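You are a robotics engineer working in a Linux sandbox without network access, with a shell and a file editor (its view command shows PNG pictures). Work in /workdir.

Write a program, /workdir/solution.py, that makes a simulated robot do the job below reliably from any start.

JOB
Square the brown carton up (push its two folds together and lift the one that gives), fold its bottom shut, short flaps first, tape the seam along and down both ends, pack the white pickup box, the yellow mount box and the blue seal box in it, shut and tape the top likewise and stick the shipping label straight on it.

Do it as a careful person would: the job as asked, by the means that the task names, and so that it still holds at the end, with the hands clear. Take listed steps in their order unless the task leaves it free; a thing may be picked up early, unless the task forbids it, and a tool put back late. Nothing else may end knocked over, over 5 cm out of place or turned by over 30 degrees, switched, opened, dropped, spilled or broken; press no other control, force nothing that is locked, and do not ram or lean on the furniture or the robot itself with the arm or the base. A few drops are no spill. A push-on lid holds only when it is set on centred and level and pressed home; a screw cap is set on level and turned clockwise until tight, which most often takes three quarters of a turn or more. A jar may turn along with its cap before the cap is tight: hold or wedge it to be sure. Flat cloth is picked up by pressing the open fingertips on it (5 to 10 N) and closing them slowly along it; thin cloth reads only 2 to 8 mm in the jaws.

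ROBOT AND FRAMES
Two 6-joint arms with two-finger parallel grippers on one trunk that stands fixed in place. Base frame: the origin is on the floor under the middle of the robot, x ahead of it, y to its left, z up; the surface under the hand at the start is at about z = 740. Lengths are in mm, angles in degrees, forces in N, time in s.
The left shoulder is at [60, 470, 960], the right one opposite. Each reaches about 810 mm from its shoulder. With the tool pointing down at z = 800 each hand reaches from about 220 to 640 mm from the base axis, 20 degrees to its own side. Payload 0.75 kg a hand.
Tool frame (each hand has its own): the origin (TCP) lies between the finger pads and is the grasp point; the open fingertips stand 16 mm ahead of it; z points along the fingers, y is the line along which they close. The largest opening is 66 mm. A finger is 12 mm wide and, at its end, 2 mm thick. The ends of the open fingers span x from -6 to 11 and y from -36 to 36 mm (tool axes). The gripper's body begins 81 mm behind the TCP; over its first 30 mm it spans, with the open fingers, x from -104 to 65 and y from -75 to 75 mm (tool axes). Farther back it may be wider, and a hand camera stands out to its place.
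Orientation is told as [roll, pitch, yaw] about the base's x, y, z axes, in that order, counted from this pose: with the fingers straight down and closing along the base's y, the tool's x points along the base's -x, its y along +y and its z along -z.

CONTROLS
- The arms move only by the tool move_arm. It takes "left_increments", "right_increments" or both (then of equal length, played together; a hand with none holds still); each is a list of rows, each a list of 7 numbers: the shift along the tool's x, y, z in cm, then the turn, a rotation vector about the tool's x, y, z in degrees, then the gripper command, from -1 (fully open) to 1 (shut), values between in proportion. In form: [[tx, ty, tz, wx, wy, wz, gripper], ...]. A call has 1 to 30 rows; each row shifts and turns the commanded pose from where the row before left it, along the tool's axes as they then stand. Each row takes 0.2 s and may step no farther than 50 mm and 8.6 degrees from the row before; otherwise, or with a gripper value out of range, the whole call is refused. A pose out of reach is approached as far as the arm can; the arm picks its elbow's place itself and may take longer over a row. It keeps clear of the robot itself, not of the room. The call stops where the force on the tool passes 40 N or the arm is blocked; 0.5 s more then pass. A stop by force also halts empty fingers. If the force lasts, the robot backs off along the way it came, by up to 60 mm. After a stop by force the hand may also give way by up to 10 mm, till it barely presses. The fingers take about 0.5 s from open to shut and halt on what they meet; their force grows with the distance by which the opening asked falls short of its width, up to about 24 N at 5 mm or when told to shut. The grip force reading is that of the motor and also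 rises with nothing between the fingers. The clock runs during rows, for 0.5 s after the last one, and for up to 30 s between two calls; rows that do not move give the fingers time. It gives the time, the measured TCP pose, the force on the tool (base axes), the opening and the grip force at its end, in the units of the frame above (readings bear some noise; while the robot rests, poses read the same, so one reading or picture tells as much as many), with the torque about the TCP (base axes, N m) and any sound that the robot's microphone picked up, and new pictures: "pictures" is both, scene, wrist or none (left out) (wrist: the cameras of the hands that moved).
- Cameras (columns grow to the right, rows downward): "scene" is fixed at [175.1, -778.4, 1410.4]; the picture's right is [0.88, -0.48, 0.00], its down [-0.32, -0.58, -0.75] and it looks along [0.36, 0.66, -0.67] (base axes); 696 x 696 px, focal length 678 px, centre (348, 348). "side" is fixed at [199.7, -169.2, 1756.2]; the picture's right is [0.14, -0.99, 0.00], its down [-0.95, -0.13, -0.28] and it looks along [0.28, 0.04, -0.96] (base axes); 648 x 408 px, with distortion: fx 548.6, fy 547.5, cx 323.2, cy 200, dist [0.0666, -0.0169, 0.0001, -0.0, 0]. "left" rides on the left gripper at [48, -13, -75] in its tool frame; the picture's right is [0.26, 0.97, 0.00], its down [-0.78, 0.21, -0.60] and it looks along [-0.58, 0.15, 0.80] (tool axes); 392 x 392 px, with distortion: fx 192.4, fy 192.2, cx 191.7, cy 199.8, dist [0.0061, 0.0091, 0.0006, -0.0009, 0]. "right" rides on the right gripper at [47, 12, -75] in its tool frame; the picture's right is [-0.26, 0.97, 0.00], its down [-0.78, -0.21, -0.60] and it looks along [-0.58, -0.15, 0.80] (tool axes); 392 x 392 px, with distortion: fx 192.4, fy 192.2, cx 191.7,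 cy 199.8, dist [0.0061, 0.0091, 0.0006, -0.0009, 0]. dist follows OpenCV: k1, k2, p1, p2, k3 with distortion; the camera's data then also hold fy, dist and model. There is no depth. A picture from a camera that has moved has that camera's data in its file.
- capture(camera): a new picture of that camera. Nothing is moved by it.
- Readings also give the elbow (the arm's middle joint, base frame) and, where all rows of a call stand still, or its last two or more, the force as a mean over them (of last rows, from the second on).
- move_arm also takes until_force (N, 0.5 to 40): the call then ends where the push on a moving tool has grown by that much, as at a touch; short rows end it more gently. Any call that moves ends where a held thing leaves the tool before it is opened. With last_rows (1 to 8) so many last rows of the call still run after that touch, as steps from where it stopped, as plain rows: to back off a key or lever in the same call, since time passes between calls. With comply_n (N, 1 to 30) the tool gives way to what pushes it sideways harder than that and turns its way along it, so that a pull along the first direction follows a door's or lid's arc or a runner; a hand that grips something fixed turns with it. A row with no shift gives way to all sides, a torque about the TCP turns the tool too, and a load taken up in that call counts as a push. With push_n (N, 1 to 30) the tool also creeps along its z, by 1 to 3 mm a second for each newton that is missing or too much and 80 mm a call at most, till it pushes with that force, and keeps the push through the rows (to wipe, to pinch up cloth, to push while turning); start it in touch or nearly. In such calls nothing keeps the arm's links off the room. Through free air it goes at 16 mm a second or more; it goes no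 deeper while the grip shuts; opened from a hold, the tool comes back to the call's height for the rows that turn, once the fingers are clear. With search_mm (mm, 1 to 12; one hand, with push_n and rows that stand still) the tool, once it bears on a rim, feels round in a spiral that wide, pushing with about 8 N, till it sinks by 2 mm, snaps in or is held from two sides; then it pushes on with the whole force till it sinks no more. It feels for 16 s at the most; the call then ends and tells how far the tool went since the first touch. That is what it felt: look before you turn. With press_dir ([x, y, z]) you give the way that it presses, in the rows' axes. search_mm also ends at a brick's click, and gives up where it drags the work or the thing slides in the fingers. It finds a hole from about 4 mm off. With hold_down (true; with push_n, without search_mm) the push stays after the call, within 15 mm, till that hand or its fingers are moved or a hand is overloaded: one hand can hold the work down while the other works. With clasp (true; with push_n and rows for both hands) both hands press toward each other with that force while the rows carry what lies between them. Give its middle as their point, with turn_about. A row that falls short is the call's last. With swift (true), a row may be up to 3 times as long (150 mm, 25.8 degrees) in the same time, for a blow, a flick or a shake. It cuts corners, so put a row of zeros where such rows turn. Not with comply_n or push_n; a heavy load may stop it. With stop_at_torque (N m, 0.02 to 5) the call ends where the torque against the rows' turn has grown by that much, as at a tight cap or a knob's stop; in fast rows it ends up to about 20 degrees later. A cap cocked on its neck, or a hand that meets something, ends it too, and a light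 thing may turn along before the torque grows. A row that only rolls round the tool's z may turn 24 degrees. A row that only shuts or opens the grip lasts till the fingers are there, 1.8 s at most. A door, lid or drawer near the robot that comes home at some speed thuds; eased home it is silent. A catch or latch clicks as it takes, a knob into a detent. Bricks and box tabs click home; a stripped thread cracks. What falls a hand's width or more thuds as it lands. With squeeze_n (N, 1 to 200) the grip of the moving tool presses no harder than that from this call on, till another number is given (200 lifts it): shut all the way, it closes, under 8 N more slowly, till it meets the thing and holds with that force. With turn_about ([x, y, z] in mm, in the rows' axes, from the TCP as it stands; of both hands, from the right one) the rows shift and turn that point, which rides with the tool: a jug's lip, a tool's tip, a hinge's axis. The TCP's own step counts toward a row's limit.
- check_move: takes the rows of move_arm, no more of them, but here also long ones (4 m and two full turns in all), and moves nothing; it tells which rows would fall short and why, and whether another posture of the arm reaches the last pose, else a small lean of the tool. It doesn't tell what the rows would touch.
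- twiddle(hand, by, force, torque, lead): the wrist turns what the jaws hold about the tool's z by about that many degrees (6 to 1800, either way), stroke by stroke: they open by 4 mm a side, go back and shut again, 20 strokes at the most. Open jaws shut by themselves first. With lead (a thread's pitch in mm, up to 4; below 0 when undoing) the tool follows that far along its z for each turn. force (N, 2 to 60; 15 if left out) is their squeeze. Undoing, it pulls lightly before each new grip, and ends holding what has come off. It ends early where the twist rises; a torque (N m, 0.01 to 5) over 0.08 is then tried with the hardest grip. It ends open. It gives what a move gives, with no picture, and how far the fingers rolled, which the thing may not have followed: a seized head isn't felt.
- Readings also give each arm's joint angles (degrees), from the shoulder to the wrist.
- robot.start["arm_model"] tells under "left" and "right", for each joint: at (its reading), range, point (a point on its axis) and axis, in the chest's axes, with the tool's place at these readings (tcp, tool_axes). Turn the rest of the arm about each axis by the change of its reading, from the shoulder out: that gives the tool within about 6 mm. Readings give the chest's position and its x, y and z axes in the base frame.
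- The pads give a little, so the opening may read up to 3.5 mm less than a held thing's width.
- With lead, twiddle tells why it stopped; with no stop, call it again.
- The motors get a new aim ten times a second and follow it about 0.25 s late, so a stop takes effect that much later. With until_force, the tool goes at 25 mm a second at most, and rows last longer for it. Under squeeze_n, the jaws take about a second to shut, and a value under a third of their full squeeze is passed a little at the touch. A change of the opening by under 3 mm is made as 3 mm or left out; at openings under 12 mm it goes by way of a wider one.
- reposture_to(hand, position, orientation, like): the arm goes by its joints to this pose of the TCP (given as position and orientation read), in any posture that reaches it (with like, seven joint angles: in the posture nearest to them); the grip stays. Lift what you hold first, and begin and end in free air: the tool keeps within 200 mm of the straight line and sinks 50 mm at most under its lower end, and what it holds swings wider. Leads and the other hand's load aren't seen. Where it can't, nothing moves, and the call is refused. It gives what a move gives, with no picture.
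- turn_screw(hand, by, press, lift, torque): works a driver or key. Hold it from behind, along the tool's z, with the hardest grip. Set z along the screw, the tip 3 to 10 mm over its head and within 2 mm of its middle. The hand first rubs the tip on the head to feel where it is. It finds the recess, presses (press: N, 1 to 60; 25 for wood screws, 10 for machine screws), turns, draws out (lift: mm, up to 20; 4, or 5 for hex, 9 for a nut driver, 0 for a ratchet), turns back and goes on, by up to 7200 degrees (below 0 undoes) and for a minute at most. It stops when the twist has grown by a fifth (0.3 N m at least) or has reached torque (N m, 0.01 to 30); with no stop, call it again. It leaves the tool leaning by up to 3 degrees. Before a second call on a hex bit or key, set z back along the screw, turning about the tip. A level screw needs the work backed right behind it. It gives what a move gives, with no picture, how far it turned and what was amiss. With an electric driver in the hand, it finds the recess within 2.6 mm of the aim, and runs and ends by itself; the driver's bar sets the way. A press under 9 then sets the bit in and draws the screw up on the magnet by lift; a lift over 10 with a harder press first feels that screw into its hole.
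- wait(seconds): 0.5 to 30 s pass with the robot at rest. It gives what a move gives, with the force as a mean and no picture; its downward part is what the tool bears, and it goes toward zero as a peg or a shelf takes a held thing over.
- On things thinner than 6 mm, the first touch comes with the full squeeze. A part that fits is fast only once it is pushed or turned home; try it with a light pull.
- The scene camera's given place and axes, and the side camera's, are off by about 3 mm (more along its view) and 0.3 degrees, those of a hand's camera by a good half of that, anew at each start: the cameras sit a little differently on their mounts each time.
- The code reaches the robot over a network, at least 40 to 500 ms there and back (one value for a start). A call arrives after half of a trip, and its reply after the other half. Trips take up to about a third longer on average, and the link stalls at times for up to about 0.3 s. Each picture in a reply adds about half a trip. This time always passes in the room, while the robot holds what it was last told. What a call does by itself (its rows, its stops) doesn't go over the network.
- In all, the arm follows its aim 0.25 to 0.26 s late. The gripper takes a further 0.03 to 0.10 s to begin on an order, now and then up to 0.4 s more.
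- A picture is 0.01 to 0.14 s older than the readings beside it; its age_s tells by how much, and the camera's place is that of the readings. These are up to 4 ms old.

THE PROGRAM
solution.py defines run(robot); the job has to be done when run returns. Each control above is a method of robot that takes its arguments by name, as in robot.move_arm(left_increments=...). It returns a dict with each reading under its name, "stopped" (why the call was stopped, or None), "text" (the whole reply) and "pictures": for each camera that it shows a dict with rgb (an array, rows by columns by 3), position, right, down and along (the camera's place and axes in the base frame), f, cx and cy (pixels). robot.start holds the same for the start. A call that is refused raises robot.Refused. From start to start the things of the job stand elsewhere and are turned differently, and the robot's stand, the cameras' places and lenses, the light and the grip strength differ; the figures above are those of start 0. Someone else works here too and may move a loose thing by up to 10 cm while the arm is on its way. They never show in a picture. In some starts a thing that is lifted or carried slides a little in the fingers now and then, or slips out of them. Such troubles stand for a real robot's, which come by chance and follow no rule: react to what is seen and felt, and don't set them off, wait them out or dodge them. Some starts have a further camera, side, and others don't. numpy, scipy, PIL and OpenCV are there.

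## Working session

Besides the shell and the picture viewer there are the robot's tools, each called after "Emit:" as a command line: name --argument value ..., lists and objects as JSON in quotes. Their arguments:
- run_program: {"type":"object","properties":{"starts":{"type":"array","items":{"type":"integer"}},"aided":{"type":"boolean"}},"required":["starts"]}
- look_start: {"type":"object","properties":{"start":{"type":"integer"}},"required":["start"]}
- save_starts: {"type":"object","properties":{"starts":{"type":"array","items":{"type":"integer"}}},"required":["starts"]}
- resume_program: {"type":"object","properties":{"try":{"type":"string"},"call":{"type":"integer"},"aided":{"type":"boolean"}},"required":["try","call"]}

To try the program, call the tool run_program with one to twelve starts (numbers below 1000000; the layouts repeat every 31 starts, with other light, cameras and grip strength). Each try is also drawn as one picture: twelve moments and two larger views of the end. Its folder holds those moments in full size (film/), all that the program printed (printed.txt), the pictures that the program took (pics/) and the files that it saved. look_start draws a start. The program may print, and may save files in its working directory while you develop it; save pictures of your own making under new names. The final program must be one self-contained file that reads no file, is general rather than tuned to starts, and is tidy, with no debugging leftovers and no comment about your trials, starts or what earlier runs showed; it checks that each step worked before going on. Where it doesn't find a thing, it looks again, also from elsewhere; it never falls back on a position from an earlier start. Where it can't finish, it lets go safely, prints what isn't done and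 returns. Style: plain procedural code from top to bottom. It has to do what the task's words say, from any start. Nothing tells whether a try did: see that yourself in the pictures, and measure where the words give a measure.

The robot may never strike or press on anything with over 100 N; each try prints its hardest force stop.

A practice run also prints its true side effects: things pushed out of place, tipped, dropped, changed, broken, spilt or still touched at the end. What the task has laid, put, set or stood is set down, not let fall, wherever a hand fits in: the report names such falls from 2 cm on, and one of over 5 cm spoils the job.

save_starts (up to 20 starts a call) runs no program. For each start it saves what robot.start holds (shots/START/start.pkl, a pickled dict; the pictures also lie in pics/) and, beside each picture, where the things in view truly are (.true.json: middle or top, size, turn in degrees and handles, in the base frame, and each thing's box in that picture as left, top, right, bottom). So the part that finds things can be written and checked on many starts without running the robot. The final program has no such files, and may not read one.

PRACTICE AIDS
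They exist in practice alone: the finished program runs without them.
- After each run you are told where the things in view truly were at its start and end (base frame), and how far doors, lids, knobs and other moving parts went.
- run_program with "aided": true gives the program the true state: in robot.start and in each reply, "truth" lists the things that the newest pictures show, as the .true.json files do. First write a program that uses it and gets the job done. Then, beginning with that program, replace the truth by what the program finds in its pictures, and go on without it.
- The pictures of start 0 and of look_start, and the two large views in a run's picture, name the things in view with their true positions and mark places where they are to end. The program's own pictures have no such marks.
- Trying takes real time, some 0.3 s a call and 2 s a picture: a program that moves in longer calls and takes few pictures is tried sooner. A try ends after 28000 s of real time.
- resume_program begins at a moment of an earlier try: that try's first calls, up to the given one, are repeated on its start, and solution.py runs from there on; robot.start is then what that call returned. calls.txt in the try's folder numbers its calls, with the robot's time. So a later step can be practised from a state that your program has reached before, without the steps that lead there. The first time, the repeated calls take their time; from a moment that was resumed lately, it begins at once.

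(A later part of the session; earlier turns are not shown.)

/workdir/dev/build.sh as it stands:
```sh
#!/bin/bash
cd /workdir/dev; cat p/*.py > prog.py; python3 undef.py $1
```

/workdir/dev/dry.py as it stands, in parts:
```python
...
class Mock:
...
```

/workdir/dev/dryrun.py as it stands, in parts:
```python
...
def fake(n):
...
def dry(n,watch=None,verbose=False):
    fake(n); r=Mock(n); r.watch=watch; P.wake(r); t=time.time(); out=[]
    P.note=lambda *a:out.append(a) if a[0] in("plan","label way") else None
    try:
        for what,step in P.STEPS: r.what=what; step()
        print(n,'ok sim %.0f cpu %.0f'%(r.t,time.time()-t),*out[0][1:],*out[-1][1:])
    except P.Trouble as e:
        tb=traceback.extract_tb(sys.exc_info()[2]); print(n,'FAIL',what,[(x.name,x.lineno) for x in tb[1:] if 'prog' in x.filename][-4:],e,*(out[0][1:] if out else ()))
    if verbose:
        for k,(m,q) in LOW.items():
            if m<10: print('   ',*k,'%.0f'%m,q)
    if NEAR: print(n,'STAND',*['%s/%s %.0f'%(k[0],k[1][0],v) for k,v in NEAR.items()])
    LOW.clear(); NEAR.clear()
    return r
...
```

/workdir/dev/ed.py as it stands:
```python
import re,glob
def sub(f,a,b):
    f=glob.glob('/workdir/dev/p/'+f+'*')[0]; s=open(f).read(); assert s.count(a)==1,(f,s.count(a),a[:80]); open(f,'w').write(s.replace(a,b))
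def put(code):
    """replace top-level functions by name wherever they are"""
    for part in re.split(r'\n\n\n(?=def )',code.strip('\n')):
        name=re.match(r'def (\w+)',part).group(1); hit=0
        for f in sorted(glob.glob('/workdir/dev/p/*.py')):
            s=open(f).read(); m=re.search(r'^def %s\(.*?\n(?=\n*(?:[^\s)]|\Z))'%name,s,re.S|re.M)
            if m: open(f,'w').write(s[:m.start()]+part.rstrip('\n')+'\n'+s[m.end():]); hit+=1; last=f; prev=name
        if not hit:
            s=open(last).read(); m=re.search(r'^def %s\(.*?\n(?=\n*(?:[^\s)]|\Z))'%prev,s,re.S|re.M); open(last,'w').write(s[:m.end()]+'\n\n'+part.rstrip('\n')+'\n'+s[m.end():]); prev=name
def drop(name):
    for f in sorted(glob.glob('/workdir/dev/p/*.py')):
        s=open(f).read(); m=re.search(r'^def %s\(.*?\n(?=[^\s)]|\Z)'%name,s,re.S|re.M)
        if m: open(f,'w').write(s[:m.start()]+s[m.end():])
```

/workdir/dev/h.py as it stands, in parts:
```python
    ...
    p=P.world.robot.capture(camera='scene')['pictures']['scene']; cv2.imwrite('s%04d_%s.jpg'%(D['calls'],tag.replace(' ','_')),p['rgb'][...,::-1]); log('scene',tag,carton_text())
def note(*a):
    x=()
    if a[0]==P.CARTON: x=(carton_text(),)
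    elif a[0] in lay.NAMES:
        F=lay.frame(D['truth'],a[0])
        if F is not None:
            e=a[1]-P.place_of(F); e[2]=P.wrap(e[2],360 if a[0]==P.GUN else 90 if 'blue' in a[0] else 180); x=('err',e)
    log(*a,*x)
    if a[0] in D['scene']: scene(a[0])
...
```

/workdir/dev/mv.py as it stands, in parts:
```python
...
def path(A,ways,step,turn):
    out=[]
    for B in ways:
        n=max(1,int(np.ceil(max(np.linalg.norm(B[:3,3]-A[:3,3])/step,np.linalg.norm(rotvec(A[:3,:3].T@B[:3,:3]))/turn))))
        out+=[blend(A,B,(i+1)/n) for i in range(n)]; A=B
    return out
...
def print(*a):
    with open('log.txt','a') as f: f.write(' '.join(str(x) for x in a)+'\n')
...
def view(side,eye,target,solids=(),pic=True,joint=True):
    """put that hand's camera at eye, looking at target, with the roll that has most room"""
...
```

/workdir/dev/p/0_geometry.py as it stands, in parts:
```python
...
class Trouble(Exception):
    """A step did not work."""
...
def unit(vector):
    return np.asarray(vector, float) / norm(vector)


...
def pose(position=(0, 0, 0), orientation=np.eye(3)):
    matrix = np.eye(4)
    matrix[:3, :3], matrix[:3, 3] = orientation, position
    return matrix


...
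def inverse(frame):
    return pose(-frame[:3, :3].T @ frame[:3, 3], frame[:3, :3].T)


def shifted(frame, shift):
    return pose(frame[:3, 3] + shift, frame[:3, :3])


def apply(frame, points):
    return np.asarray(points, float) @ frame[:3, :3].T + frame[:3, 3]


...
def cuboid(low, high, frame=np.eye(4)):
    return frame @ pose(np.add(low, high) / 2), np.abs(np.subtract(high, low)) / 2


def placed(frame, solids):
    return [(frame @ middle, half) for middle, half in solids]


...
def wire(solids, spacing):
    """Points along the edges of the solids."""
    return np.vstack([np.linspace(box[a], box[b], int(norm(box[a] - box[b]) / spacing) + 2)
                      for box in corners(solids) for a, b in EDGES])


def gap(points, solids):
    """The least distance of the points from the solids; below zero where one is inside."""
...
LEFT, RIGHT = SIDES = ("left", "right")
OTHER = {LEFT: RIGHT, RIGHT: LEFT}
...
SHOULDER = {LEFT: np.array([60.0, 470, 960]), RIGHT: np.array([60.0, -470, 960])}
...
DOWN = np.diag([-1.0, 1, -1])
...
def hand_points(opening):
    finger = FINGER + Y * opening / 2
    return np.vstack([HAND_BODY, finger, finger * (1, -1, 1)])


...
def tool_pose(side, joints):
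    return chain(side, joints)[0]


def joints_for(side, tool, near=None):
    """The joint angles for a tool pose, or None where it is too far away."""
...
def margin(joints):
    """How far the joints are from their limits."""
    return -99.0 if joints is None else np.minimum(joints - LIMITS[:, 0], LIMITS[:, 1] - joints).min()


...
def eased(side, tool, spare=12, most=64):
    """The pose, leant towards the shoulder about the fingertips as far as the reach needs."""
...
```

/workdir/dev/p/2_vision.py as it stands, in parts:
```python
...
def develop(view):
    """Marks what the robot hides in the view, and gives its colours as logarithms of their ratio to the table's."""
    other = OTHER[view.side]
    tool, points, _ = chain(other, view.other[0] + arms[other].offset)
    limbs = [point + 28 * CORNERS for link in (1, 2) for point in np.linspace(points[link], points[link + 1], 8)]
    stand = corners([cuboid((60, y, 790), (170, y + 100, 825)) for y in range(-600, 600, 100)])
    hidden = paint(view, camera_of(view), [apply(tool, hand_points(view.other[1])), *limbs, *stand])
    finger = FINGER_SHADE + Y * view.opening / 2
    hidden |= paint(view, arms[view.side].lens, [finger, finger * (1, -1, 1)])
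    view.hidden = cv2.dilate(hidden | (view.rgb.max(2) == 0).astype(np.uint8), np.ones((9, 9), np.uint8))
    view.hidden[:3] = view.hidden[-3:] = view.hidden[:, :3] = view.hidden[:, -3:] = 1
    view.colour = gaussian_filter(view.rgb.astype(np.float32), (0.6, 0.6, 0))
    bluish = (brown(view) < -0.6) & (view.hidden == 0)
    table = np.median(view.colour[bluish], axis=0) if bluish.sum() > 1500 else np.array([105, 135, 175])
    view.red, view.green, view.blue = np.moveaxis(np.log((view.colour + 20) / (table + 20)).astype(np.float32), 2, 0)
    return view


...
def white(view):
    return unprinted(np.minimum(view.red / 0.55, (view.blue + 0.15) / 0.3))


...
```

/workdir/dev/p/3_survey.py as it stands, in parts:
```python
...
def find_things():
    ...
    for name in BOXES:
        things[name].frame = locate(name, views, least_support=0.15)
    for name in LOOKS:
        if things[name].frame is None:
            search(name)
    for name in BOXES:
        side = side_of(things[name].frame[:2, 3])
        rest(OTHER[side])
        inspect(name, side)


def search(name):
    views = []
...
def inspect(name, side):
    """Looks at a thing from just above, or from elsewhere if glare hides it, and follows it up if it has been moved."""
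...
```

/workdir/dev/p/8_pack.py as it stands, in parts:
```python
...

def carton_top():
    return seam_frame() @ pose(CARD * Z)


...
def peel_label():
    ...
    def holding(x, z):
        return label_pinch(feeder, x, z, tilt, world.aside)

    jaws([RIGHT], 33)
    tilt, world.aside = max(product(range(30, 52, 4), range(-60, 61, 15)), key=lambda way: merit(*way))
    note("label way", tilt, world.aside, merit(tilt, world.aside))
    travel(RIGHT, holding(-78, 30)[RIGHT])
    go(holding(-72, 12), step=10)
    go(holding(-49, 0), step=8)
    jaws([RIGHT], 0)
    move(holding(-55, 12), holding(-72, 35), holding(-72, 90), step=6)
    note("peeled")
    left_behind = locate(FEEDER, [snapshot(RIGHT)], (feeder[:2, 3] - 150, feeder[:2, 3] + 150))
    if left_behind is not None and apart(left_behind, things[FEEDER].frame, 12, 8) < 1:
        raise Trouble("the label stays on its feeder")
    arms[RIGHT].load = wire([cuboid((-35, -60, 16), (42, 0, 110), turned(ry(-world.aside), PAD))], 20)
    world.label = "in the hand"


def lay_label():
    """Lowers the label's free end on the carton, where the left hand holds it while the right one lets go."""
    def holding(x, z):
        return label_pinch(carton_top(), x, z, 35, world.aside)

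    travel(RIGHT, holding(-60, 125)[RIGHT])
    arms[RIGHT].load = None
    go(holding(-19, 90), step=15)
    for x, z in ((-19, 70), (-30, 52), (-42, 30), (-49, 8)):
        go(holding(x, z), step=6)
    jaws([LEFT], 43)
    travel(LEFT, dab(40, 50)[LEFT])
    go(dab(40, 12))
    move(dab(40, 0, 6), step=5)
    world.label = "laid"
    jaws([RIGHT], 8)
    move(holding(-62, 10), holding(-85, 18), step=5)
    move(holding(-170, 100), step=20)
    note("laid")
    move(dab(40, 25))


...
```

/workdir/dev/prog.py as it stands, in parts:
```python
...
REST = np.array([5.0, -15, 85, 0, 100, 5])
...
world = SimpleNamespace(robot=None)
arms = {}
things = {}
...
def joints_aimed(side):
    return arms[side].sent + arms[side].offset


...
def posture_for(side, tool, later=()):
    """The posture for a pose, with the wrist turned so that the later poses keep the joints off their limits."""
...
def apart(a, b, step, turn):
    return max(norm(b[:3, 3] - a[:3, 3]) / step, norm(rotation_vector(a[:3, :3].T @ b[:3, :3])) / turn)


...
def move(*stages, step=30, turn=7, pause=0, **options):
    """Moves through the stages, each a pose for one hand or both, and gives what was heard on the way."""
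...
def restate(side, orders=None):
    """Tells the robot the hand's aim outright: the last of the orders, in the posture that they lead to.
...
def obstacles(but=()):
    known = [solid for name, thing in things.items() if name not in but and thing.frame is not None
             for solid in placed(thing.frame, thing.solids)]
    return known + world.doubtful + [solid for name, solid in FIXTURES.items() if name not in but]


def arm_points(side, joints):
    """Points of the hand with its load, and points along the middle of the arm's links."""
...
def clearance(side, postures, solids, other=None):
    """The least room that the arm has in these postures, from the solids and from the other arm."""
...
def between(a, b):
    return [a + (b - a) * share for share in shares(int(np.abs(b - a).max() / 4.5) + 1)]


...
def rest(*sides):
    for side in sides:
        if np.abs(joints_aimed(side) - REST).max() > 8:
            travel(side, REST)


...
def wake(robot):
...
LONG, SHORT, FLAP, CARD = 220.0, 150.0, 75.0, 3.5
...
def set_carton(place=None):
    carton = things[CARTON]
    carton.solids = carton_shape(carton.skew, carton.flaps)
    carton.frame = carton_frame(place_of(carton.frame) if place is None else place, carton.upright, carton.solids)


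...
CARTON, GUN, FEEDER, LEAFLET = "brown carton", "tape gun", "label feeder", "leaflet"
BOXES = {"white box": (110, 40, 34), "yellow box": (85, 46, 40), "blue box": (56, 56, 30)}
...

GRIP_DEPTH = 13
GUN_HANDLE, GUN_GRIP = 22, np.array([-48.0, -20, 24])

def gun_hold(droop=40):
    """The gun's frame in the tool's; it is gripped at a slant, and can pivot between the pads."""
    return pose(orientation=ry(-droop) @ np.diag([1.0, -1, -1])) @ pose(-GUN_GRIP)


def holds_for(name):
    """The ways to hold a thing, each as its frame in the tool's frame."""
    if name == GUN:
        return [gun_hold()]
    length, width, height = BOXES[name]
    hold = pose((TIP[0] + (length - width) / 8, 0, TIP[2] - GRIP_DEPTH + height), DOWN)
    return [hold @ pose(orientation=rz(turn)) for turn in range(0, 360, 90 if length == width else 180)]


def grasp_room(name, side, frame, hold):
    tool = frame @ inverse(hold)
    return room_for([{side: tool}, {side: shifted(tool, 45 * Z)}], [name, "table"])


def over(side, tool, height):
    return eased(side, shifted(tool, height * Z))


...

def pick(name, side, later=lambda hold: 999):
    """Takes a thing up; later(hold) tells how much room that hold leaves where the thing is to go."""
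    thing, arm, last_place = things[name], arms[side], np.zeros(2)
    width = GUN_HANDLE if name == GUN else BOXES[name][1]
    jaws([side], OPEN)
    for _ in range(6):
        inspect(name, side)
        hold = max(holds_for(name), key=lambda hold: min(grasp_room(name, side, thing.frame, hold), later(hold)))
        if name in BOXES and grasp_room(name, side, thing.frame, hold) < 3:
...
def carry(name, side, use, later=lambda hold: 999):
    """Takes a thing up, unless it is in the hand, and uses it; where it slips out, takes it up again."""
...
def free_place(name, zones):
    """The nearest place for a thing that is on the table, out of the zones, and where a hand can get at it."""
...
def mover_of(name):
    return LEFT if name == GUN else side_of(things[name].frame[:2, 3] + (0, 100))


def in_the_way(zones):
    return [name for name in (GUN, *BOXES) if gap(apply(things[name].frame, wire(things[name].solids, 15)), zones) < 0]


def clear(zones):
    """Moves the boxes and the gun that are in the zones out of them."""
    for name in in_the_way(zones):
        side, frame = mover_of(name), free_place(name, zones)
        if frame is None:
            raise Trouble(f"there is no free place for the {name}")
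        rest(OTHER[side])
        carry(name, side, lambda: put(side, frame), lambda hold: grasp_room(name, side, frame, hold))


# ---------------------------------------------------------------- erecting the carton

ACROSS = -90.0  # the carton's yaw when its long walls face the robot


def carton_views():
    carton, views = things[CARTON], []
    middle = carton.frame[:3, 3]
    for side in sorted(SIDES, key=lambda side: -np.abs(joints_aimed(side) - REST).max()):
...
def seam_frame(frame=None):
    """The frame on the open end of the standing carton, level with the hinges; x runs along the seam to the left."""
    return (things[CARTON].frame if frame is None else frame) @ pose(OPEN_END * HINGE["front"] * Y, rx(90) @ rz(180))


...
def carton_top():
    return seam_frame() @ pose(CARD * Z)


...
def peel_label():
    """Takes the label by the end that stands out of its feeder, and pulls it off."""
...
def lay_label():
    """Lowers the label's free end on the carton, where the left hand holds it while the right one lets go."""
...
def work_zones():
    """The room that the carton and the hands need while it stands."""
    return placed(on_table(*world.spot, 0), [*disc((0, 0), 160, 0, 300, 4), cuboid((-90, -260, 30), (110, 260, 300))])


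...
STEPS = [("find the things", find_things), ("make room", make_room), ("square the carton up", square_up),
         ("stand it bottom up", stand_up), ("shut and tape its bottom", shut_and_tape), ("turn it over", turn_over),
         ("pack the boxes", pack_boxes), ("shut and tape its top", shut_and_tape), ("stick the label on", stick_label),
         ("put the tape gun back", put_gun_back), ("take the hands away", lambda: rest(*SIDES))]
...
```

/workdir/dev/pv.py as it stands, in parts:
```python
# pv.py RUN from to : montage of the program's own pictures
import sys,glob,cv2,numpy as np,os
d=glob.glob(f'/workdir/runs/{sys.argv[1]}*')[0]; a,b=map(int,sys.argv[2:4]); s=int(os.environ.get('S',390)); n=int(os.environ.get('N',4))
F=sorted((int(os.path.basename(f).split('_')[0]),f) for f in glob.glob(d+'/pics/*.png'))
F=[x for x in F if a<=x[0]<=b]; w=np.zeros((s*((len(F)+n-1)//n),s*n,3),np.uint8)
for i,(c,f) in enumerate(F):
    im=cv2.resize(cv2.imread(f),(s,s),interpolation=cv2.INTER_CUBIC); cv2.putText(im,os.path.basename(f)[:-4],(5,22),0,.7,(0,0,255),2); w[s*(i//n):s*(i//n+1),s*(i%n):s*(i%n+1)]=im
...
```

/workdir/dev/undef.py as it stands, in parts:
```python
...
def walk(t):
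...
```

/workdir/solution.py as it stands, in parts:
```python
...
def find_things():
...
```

```bash
cd /workdir/dev; cat > t_label.py <<'E'
from dryrun import *
def one(n):
    fake(n); r=Mock(n); P.wake(r); P.note=lambda *a:None; P.STEPS[0][1]()
    P.world.spot=np.array([390.,10]); c=P.things[P.CARTON]; c.upright=True; c.skew=88; c.flaps={(w,e):90. for w in P.HINGE for e in(-1,1)}; P.set_carton((390,10,-92))
    for k in P.BOXES: P.things[k].frame=None
    P.world.packed=list(P.BOXES); P.rest(*P.SIDES)
    try:
        P.peel_label()
        rec=[]; top=P.carton_top(); sol=P.placed(c.frame,c.solids)
        def watch(s):
            if P.arms['right'].load is None: return
            T=s.T['right']; lab=P.apply(T,P.arms['right'].load); _,links=P.arm_points('right',s.q['right'])
            rec.append((P.gap(lab,sol),P.gap(P.apply(T,P.hand_points(0)),sol),P.gap(links,sol)-30,*P.apply(P.inverse(top)@T,P.PAD),s.q['right'][3]))
        r.watch=watch; c0=P.clearance('right',[P.joints_aimed('right')],P.obstacles())
        P.lay_label(); rec=np.array(rec); i=rec[:,0].argmin()
        print(n,'start room %.0f'%c0,'label/hand/links',rec[:,:3].min(0),'at',rec[i,3:6],'roll',rec[[0,-1],6],'rows',len(rec))
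    except P.Trouble as e: print(n,'FAIL',e)
for n in sys.argv[1:]:
    try: one(int(n))
    except Exception as e: print(n,repr(e)[:100])
E
python3 t_label.py 7 17 18 23 0 1 2 3 4 5 6 8 9 10 11 12 13 14 15 16 19 20 21 22 24 25 26 27 28 29 30 2>&1 | cut -c1-150
```

```text
7 start room -12 label/hand/links [ -2.  58. 243.] at [-97.  33.  84.] roll [-108.   67.] rows 41
17 start room -12 label/hand/links [ -2.  49. 202.] at [-75.  14. 102.] roll [-77.  67.] rows 35
18 start room -12 label/hand/links [ 17. 120. 244.] at [-175.  -33.  118.] roll [34. 67.] rows 21
23 start room -12 label/hand/links [ -2.  49. 199.] at [-163.   19.   31.] roll [-84.  67.] rows 68
0 start room -12 label/hand/links [  3. 110. 244.] at [-152.  -71.  112.] roll [38. 67.] rows 21
1 start room -12 label/hand/links [ -2.  54. 227.] at [-98.  30.  81.] roll [-81.  67.] rows 35
2 start room -12 label/hand/links [ 18. 120. 244.] at [-60.   0. 125.] roll [57. 67.] rows 26
3 start room -12 label/hand/links [ 14. 119. 244.] at [-146.  -38.  124.] roll [21. 67.] rows 21
4 start room -12 label/hand/links [ 18. 120. 244.] at [-60.  -0. 125.] roll [48. 67.] rows 24
5 start room -12 label/hand/links [  1. 109. 244.] at [-137.  -40.  112.] roll [13. 67.] rows 21
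6 start room -12 label/hand/links [ -1.  96. 244.] at [-113.  -45.  105.] roll [44. 67.] rows 20
8 start room -12 label/hand/links [ -2.  44. 181.] at [-106.   23.   64.] roll [-79.  67.] rows 57
9 start room -12 label/hand/links [ 18. 120. 244.] at [-60.   0. 125.] roll [72. 67.] rows 25
10 start room -12 label/hand/links [ -1.  99. 244.] at [-118.  -40.  106.] roll [50. 67.] rows 22
11 start room -12 label/hand/links [ 18. 120. 244.] at [-60.  -0. 125.] roll [ 3. 67.] rows 24
12 start room -12 label/hand/links [ 18. 120. 244.] at [-60.  -0. 125.] roll [-20.  67.] rows 26
13 start room -12 label/hand/links [  2. 109. 244.] at [-153.  -56.  108.] roll [91. 67.] rows 16
14 start room -12 label/hand/links [ -2.  66. 244.] at [-182.   52.   43.] roll [-96.  67.] rows 38
15 start room -12 label/hand/links [ -2.  91. 244.] at [-168.  -60.   85.] roll [-65.  67.] rows 31
16 start room -12 label/hand/links [ 15. 120. 244.] at [-142.  -77.  129.] roll [-44.  67.] rows 29
19 start room -12 label/hand/links [ 18. 120. 244.] at [-84. -19. 127.] roll [-4. 67.] rows 24
20 start room -3 label/hand/links [ 18. 120. 244.] at [-60.  -0. 125.] roll [169.  67.] rows 38
21 start room -19 label/hand/links [ 18. 120. 244.] at [-60.  -0. 125.] roll [105.  67.] rows 15
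22 start room -12 label/hand/links [ 17. 120. 244.] at [-166.  -53.  124.] roll [49. 67.] rows 24
24 start room -12 label/hand/links [ 13. 118. 244.] at [-166.  -57.  121.] roll [41. 67.] rows 23
25 start room -12 label/hand/links [ -2. 102. 244.] at [-129.  -46.  106.] roll [10. 67.] rows 22
26 start room -12 label/hand/links [ 14. 118. 244.] at [-167.  -51.  121.] roll [58. 67.] rows 24
27 start room -12 label/hand/links [ -2.  60. 244.] at [-80.  10. 103.] roll [-105.   67.] rows 40
28 start room -12 label/hand/links [ 13. 116. 244.] at [-163.  -86.  119.] roll [58. 67.] rows 22
29 start room -12 label/hand/links [ 18. 120. 244.] at [-60.  -0. 125.] roll [-12.  67.] rows 25
30 start room -12 label/hand/links [ 18. 120. 244.] at [-60.  -0. 125.] roll [-15.  67.] rows 26
```

```bash
cd /workdir; for r in 088_start2 088_start28 090_start14; do grep "brown carton" runs/$r/log.txt | tail -3 | cut -c1-90; done; ls runs/090_start7/*.jpg | tail -4; python3 - <<'E'
import cv2,glob,numpy as np
F=[glob.glob(f'/workdir/runs/{r}/s*_{t}.jpg')[0] for r in('090_start7','090_start29','090_start13') for t in('peeled','laid')]
w=np.vstack([np.hstack([cv2.resize(cv2.imread(f),(440,440)) for f in F[k::2]]) for k in(0,1)]); cv2.imwrite('/tmp/a.png',w)
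E
```

```text
875 1601 scene brown carton true  sk87 
976 1766 brown carton [389 -112 -91 94] 0.98 true [388 -112 -91] z792 sk87 bB90 fB90 lB90 
977 1766 scene brown carton true [388 -111 -92] z792 sk87 rT90
936 1882 scene brown carton true  sk87 
1041 2074 brown carton [391 -109 -92 93] 1.03 true [388 -109 -92] z792 sk88 bB90 fB90 lB90
1042 2074 scene brown carton true [388 -108 -92] z792 sk88 rT90
886 1824 scene brown carton true  sk87 
991 2022 brown carton [388 -108 -91 91] 1.01 true [383 -112 -92] z792 sk87 bB90 fB90 lB90 
992 2022 scene brown carton true [383 -111 -92] z792 sk87 rT90
runs/090_start7/s1018_tape.jpg
runs/090_start7/s1032_peeled.jpg
runs/090_start7/s1058_laid.jpg
runs/090_start7/s1103_end.jpg
```

View /tmp/a.png

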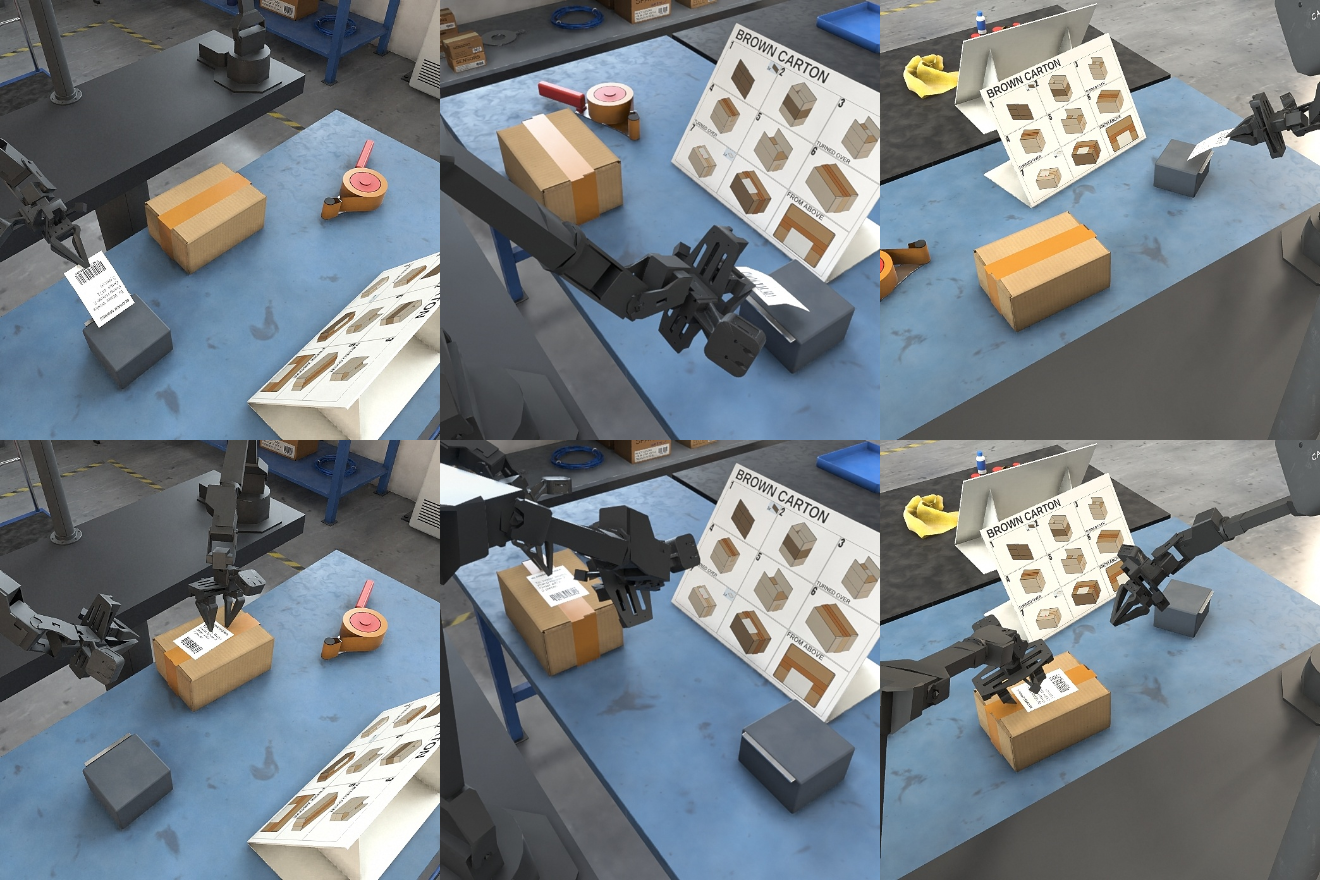

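```bash
cd /workdir; S=220 N=6 python3 dev/pv.py 092_start36 0 135
```

```text
[0, 0, 0, 0, 6, 10, 13, 17, 21, 27, 31, 34, 38, 42, 47, 51, 55, 59, 65, 69, 73, 82, 86, 89, 93, 97, 100, 104, 111, 115, 118, 123, 126, 132]
```

View /tmp/a.png

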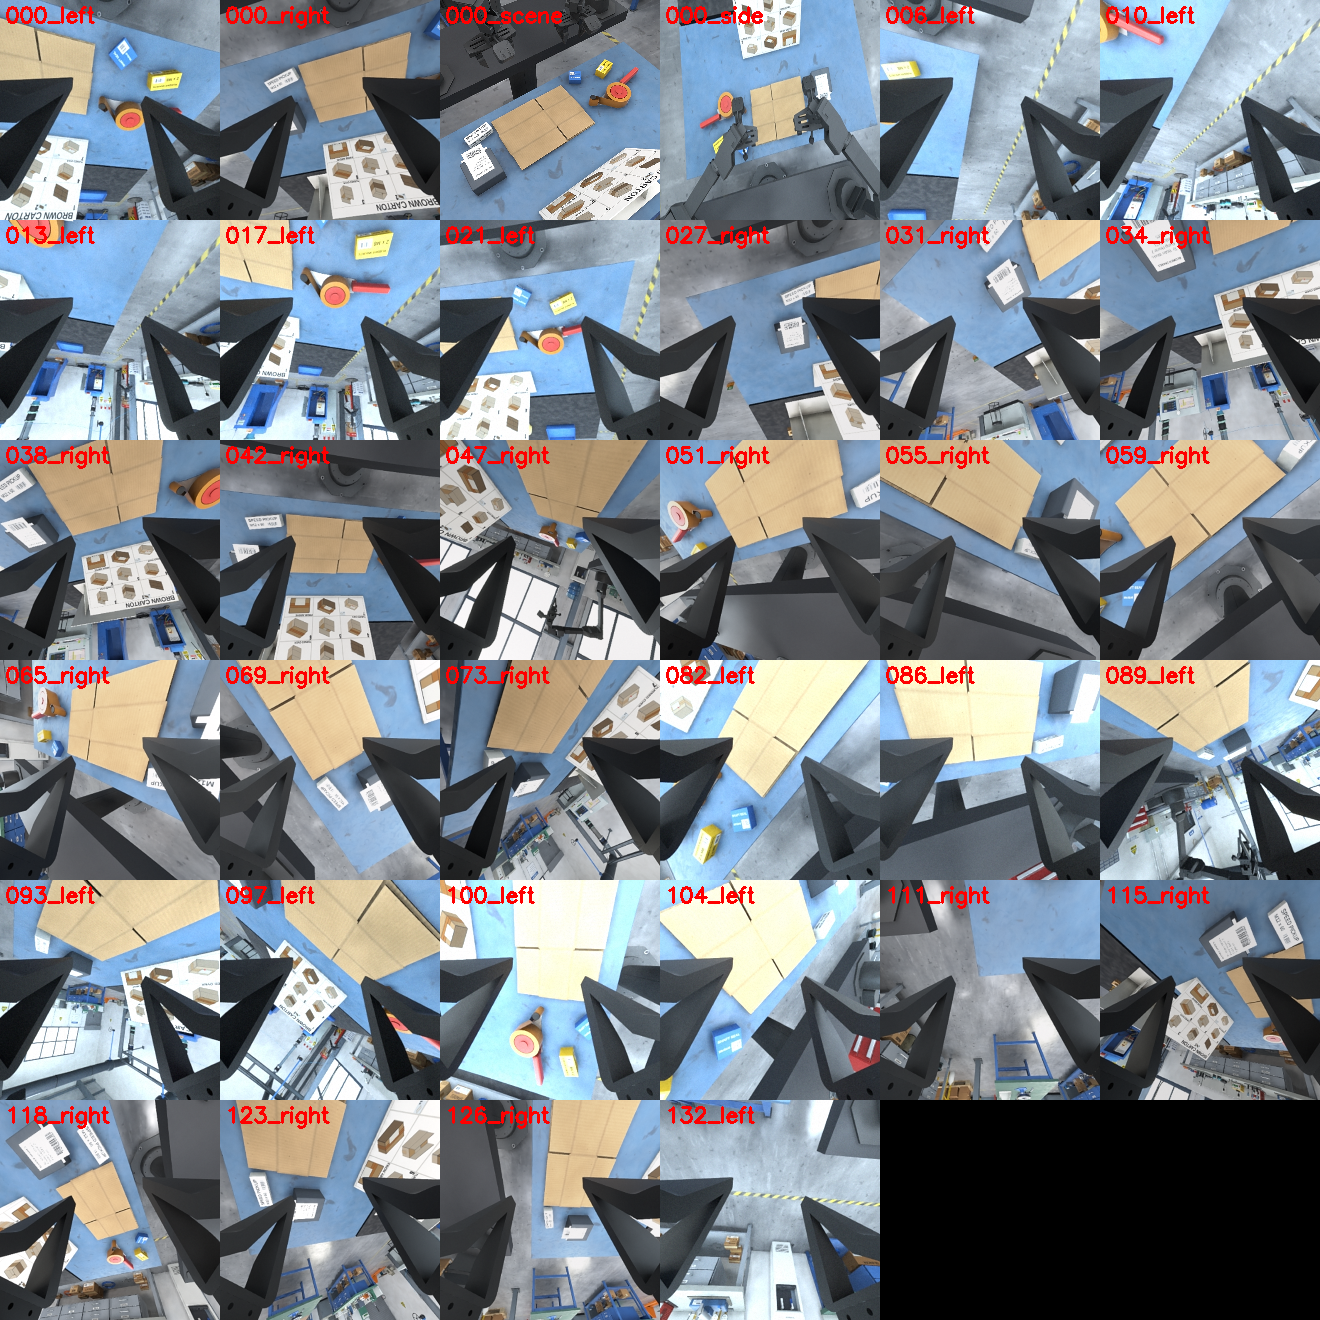

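```bash
cd /workdir/dev; cat > /tmp/e.py <<'E'
from ed import *
put('''
def travel(side, goal, want=25):
    """Takes a hand to a pose, or to a posture, by a way that keeps clear of everything known."""
    start, end = joints_aimed(side), goal if goal.ndim == 1 else posture_for(side, goal)
    solids, ends = obstacles(), [tool_pose(side, joints) for joints in (start, end)]
    if clearance(side, [end], solids) < 2:
        raise Trouble(f"the {side} hand has no room where it is to go")
    tight = min(want, clearance(side, [start, end], solids) - 2)
    least = min(tight, 5) - 1

    def retreats(joints):
        tool = tool_pose(side, joints)
        back = unit((SHOULDER[side] - tool[:3, 3]) * (1, 1, 0))
        shifts = (60 * Z, 140 * Z, 90 * (back + Z), 200 * back + 130 * Z, 100 * back + 240 * Z, -70 * tool[:3, 2])
        vias = [joints_for(side, eased(side, shifted(tool, shift)), joints) for shift in shifts]
        return [[]] + [[via] for via in vias if margin(via) > 6]

    def grade(a, b):
        """From 0 for the least room that will do to 1 for all that is wanted, which is less near the way's ends."""
        groups = {}
        for joints in between(a, b):
            close = min(apart(tool_pose(side, joints), tool, 70, 25) for tool in ends) < 1
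            groups.setdefault(tight if close else want, []).append(joints)
        return min((clearance(side, group, solids) - least) / (wanted - least) for wanted, group in groups.items())

    routes = [[start, *a, *middle, *b, end] for a in retreats(start) for b in retreats(end) for middle in ([], [REST])]
    grades, best, most = {}, None, 0
    for route in sorted(routes, key=lambda r: np.abs(np.diff(r, axis=0)).max(1).sum()):
        room = 1
        for a, b in zip(route, route[1:]):
            if room > most:
                key = a.tobytes() + b.tobytes()
                if key not in grades:
                    grades[key] = grade(a, b)
                room = min(room, grades[key])
        if room > most:
            best, most = route, room
    if best is None:
        raise Trouble(f"the {side} hand finds no free way")
    note("way", most, tight)
    postures = [joints for a, b in zip(best, best[1:]) for joints in between(a, b)]
    move(*({side: tool_pose(side, joints)} for joints in postures), step=46, turn=8.2)
    restate(side)
''')
sub('8_','''def carton_top():
    return seam_frame() @ pose(CARD * Z)
''','''def label_place():
    """The frame of the label on the carton: on the nearer long flap, as the leaflet draws it."""
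    return seam_frame() @ pose((0, 32, CARD))
''')
s=open('/workdir/dev/p/8_pack.py').read().replace('carton_top()','label_place()'); open('/workdir/dev/p/8_pack.py','w').write(s)
sub('8_','holding(-72, 35), holding(-72, 90), step=6)','holding(-72, 35), holding(-72, 90), step=6)\n    move({RIGHT: over(RIGHT, holding(-72, 90)[RIGHT], 45)})')
sub('8_','travel(RIGHT, holding(-60, 125)[RIGHT])','travel(RIGHT, holding(-60, 150)[RIGHT], 40)')
sub('5_','''(view.hidden == 0)
        card,''','''(view.hidden == 0)
        if world.label == "laid":
            seen &= white(view) < 0.7
        card,''')
sub('4_','GRIP_DEPTH = 13\n','')
sub('4_','TIP[2] - GRIP_DEPTH + height), DOWN)','TIP[2] + max(9, height - 25)), DOWN)')
E
PYTHONPATH=. python3 /tmp/e.py; grep -n "travel(.*,.*,.*)" p/*.py | grep -v "def " | cut -c1-140; sed -i 's/P.carton_top()/P.label_place()/g' dryrun.py t_label.py; sed -i "s/^def note(\*a):/def note(*a):\n    if a[0]=='way' and a[1]>=1: return/" h.py; ./build.sh x; python3 t_label.py 7 17 18 23 0 1 8 14 15 20 21 27 2>&1 | cut -c1-150
```

```text
p/4_handling.py:48:    travel(side, over(side, tool, 70))
p/4_handling.py:73:        travel(side, over(side, tool, 70))
p/4_handling.py:129:    travel(side, over(side, tool, 100 if arm.held == GUN else 70))
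p/6_flaps.py:144:    travel(LEFT, eased(LEFT, seam @ hold @ pose(-55 * Z), 4))
p/6_flaps.py:185:    travel(RIGHT, over(RIGHT, back_flap(start, 25)[RIGHT], 35))
p/6_flaps.py:198:    travel(LEFT, over(LEFT, front_flap(start, 25)[LEFT], 40))
p/6_flaps.py:220:    travel(RIGHT, fork_at(seam, (55, 0, 60)))
p/7_tape.py:53:        travel(LEFT, aim((10, 195, 20), 0))
p/8_pack.py:78:    travel(side, over(side, tool, 200))
p/8_pack.py:137:    travel(RIGHT, holding(-78, 30)[RIGHT])
p/8_pack.py:156:    travel(RIGHT, holding(-60, 150)[RIGHT], 40)
p/8_pack.py:162:    travel(LEFT, dab(40, 50)[LEFT])
p/8_pack.py:191:        travel(LEFT, dab(0, 50)[LEFT])
unused ['box_look', 'run', 'standing']
long []
7 start room 33 label/hand/links [ 41. 141. 268.] at [-146.    7.  154.] roll [-95.  65.] rows 48
17 start room 33 label/hand/links [ 43. 145. 238.] at [-60.  -0. 150.] roll [-73.  65.] rows 46
18 start room 33 label/hand/links [ 41. 145. 268.] at [-172.  -34.  147.] roll [68. 65.] rows 14
23 start room 33 label/hand/links [ 43. 145. 236.] at [-60.   0. 150.] roll [-77.  65.] rows 46
0 start room 33 label/hand/links [ 43. 145. 268.] at [-60.  -0. 150.] roll [51. 65.] rows 22
1 start room 33 label/hand/links [ 40. 139. 268.] at [-148.    5.  152.] roll [-77.  65.] rows 44
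8 start room 33 label/hand/links [ 43. 145. 221.] at [-60.  -0. 150.] roll [-74.  65.] rows 46
14 start room 33 label/hand/links [ 43. 142. 268.] at [-144.   15.  159.] roll [-85.  65.] rows 43
15 start room 33 label/hand/links [ 43. 145. 268.] at [-60.  -0. 150.] roll [-89.  65.] rows 36
   joints right [ 16. -43. 159. 175. -24. -83.]
20 start room 19 label/hand/links [ 43. 145. 268.] at [-60.  -0. 150.] roll [170.  65.] rows 25
21 start room 23 label/hand/links [ 43. 145. 268.] at [-60.  -0. 150.] roll [154.  65.] rows 21
27 start room 33 label/hand/links [ 43. 145. 268.] at [-60.   0. 150.] roll [-93.  65.] rows 48
```

```bash
cd /workdir/dev; cat > /tmp/e.py <<'E'
from ed import *
sub('1_0','''    solids, ends = obstacles(), [tool_pose(side, joints) for joints in (start, end)]
    if clearance(side, [end], solids) < 2:
        raise Trouble(f"the {side} hand has no room where it is to go")
    tight = min(want, clearance(side, [start, end], solids) - 2)
    least = min(tight, 5) - 1
''','''    solids = obstacles()
    ends = [(tool_pose(side, joints), clearance(side, [joints], solids) - 2) for joints in (start, end)]
    if ends[1][1] < 0:
        raise Trouble(f"the {side} hand has no room where it is to go")
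    least = min(5, *(room for _, room in ends)) - 1
''')
sub('1_0','''            close = min(apart(tool_pose(side, joints), tool, 70, 25) for tool in ends) < 1
            groups.setdefault(tight if close else want, []).append(joints)
''','''            close = [room for tool, room in ends if apart(tool_pose(side, joints), tool, 70, 25) < 1]
            groups.setdefault(min([want, *close]), []).append(joints)
''')
sub('1_0','note("way", most, tight)','note("way", most, least)')
sub('8_','\n    move({RIGHT: over(RIGHT, holding(-72, 90)[RIGHT], 45)})','')
sub('4_','''def pick(name''','''def clear_handle(side):
    """Moves any box that lies so close to the gun's handle that a finger would come down on it."""
    zones = [cuboid((-25, -42, -30), (30, 42, 25), things[GUN].frame @ inverse(gun_hold()))]
    for name in BOXES:
        if things[name].frame is not None and gap_of(name, zones) < 30:
            inspect(name, side)
            if gap_of(name, zones) < 0:
                move_away(name, side, zones + work_zones())


def pick(name''')
sub('4_','''        inspect(name, side)
        hold = max''','''        inspect(name, side)
        if name == GUN:
            clear_handle(side)
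        hold = max''')
put('''
def in_the_way(zones):
    return [name for name in (GUN, *BOXES) if gap_of(name, zones) < 0]


def gap_of(name, zones):
    return gap(apply(things[name].frame, wire(things[name].solids, 15)), zones)


def move_away(name, side, zones):
    frame = free_place(name, zones)
    if frame is None:
        raise Trouble(f"there is no free place for the {name}")
    carry(name, side, lambda: put(side, frame), lambda hold: grasp_room(name, side, frame, hold))


def clear(zones):
    """Moves the boxes and the gun that are in the zones out of them."""
    for name in in_the_way(zones):
        rest(OTHER[mover_of(name)])
        move_away(name, mover_of(name), zones)
''')
E
PYTHONPATH=. python3 /tmp/e.py; ./build.sh x; python3 t_label.py 7 17 18 23 0 1 8 14 15 20 21 27 2>&1 | cut -c1-150; sed -i 's/P.note=lambda \*a:out.append(a) if a\[0\] in("plan","label way") else None/P.note=lambda *a:out.append(a) if a[0] in("plan","label way") else print(n,"WAY",r.what,traceback.extract_stack()[-3].name,"%.2f %.0f"%a[1:]) if a[0]=="way" and a[1]<0.6 else None/' dryrun.py; time ./dall; grep WAY /tmp/c.txt | cut -d' ' -f3- | sed -E 's/ [-0-9. ]+$//' | sort | uniq -c; grep " ok " /tmp/c.txt | cut -d' ' -f1-6 | tr '\n' ';'
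```

```text
unused ['box_look', 'run', 'standing']
long []
7 start room -12 label/hand/links [ 43. 144. 257.] at [-147.   23.  155.] roll [-108.   65.] rows 50
17 start room -12 label/hand/links [ 43. 145. 216.] at [-60.  -0. 150.] roll [-78.  65.] rows 49
18 start room -12 label/hand/links [ 43. 145. 268.] at [-60.   0. 150.] roll [37. 65.] rows 26
23 start room -12 label/hand/links [ 43. 145. 206.] at [-60.   0. 150.] roll [-85.  65.] rows 50
0 start room -12 label/hand/links [ 43. 145. 268.] at [-60.  -0. 150.] roll [38. 65.] rows 26
1 start room -12 label/hand/links [ 43. 145. 239.] at [-60.   0. 150.] roll [-83.  65.] rows 50
8 start room -12 label/hand/links [ 43. 131. 188.] at [-60.  -0. 150.] roll [-81.  65.] rows 50
14 start room -12 label/hand/links [ 43. 145. 268.] at [-60.   0. 150.] roll [-96.  65.] rows 48
15 start room -12 label/hand/links [ 43. 145. 268.] at [-60.  -0. 150.] roll [-73.  65.] rows 47
20 start room -3 label/hand/links [ 43. 145. 268.] at [-60.  -0. 150.] roll [169.  65.] rows 39
21 start room -19 label/hand/links [ 43. 145. 268.] at [-60.  -0. 150.] roll [104.  65.] rows 27
27 start room -12 label/hand/links [ 43. 144. 259.] at [-144.    8.  160.] roll [-104.   65.] rows 47
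ok: 0 1 4 5 7 8 9 10 11 12 15 16 20 21 22 23 24 25 26 28 30
0 ok sim 1609 cpu 27;1 ok sim 1585 cpu 25;4 ok sim 1584 cpu 29;5 ok sim 1546 cpu 23;7 ok sim 1512 cpu 21;8 ok sim 1521 cpu 30;9 ok sim 1557 cpu 26;10 ok sim 1498 cpu 24;11 ok sim 1527 cpu 22;12 ok sim 1505 cpu 24;15 ok sim 1546 cpu 22;16 ok sim 1568 cpu 21;20 ok sim 1567 cpu 32;21 ok sim 1685 cpu 31;22 ok sim 1596 cpu 28;23 ok sim 1513 cpu 28;24 ok sim 1574 cpu 26;25 ok sim 1637 cpu 27;26 ok sim 1522 cpu 21;28 ok sim 1673 cpu 25;30 ok sim 1538 cpu 22;
real	4m33.454s
user	8m51.213s
sys	0m0.315s
```

```bash
cd /workdir; cat > dev/findonly.py <<'E'
import sys; sys.path.insert(0,'/workdir/dev')
from h import *
@guard
def run(robot):
    P.wake(robot); P.find_things()
E
cp dev/findonly.py solution.py; cat dev/mkds.py dev/t_loc.py; ls data | wc -l
```

```text
# mkds.py RUN : small per-start files with the survey and pick views
import sys,glob,pickle,re
sys.path.insert(0,'/workdir/dev'); import prog as P
for dd in sorted(glob.glob(f'/workdir/runs/{sys.argv[1]}*')):
    try: d=pickle.load(open(dd+'/data.pkl','rb'))
    except Exception: continue
    names={}
    for l in open(dd+'/log.txt'):
        m=re.match(r'(\d+) \d+ (white box|yellow box|blue box|tape gun|label feeder) \[',l)
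        if m: names.setdefault(int(m[1]),m[2])
    V=[v for v in d['views'] if v.tag in('find_things',) or v.tag=='pick']
    for v in V: v.name=names.get(v.call)
    pickle.dump(dict(views=V[:70],arms=d['arms'],mounting=d['mounting'],first=d['first'],world=d['world']),open('/workdir/data/'+dd.split('/')[-1]+'.pkl','wb'))
import os; os.environ['OMP_NUM_THREADS']=os.environ['OPENBLAS_NUM_THREADS']='1'
import sys,glob,pickle,time,numpy as np
sys.path.insert(0,'/workdir/dev'); import prog as P, lay
np.set_printoptions(suppress=True,precision=0,linewidth=200)
N=[]; P.note=lambda *a:N.append(a)
def err(name,F,T):
    e=P.place_of(F)-P.place_of(T); e[2]=P.wrap(e[2],360 if name==P.GUN else 90 if 'blue' in name else 180); return e
for f in sorted(glob.glob('/workdir/data/*.pkl'))[int(sys.argv[1])::2]:
    d=pickle.load(open(f,'rb')); P.arms.update(d['arms']); P.mounting.update(d['mounting']); P.things.clear(); t=time.time()
    V=[P.develop(v) for v in d['views'] if v.tag=='find_things']; P.things[P.CARTON]=P.SimpleNamespace(upright=False,skew=P.FLAT,flaps={},others=[]); P.set_carton(lay.flat_truth(d['first']))
    out=[f.split('/')[-1][:-4]]
    for n in P.LOOKS: P.things[n]=P.SimpleNamespace(frame=None,solids=P.SHAPES[n])
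    for n in P.LOOKS:
        if n=='white box': P.find_table(V)
        F=P.things[n].frame=P.locate(n,V,least_support=0.3); T=lay.frame(d['first'],n)
        out+=[n[0],'None' if F is None else '%.2f'%N[-1][2], err(n,F,T) if F is not None and T is not None else '?']
    print(*out,'%.0fs'%(time.time()-t)); P.things.clear(); out=[]
    for v in d['views']:
        if v.tag!='pick' or v.name is None: continue
        T=lay.frame(v.truth,v.name)
        if T is None: continue
        F=P.locate(v.name,[P.develop(v)],(T[:2,3]-150,T[:2,3]+150))
        if F is None: out+=[v.call,v.name[0],'None']
        elif N[-1][2]<1.15 or np.abs(err(v.name,F,T)).max()>11 or abs(err(v.name,F,T)[2])>3: out+=[v.call,v.name[0],'%.2f'%N[-1][2],err(v.name,F,T)]
    if out: print('     ',*out)
31
```

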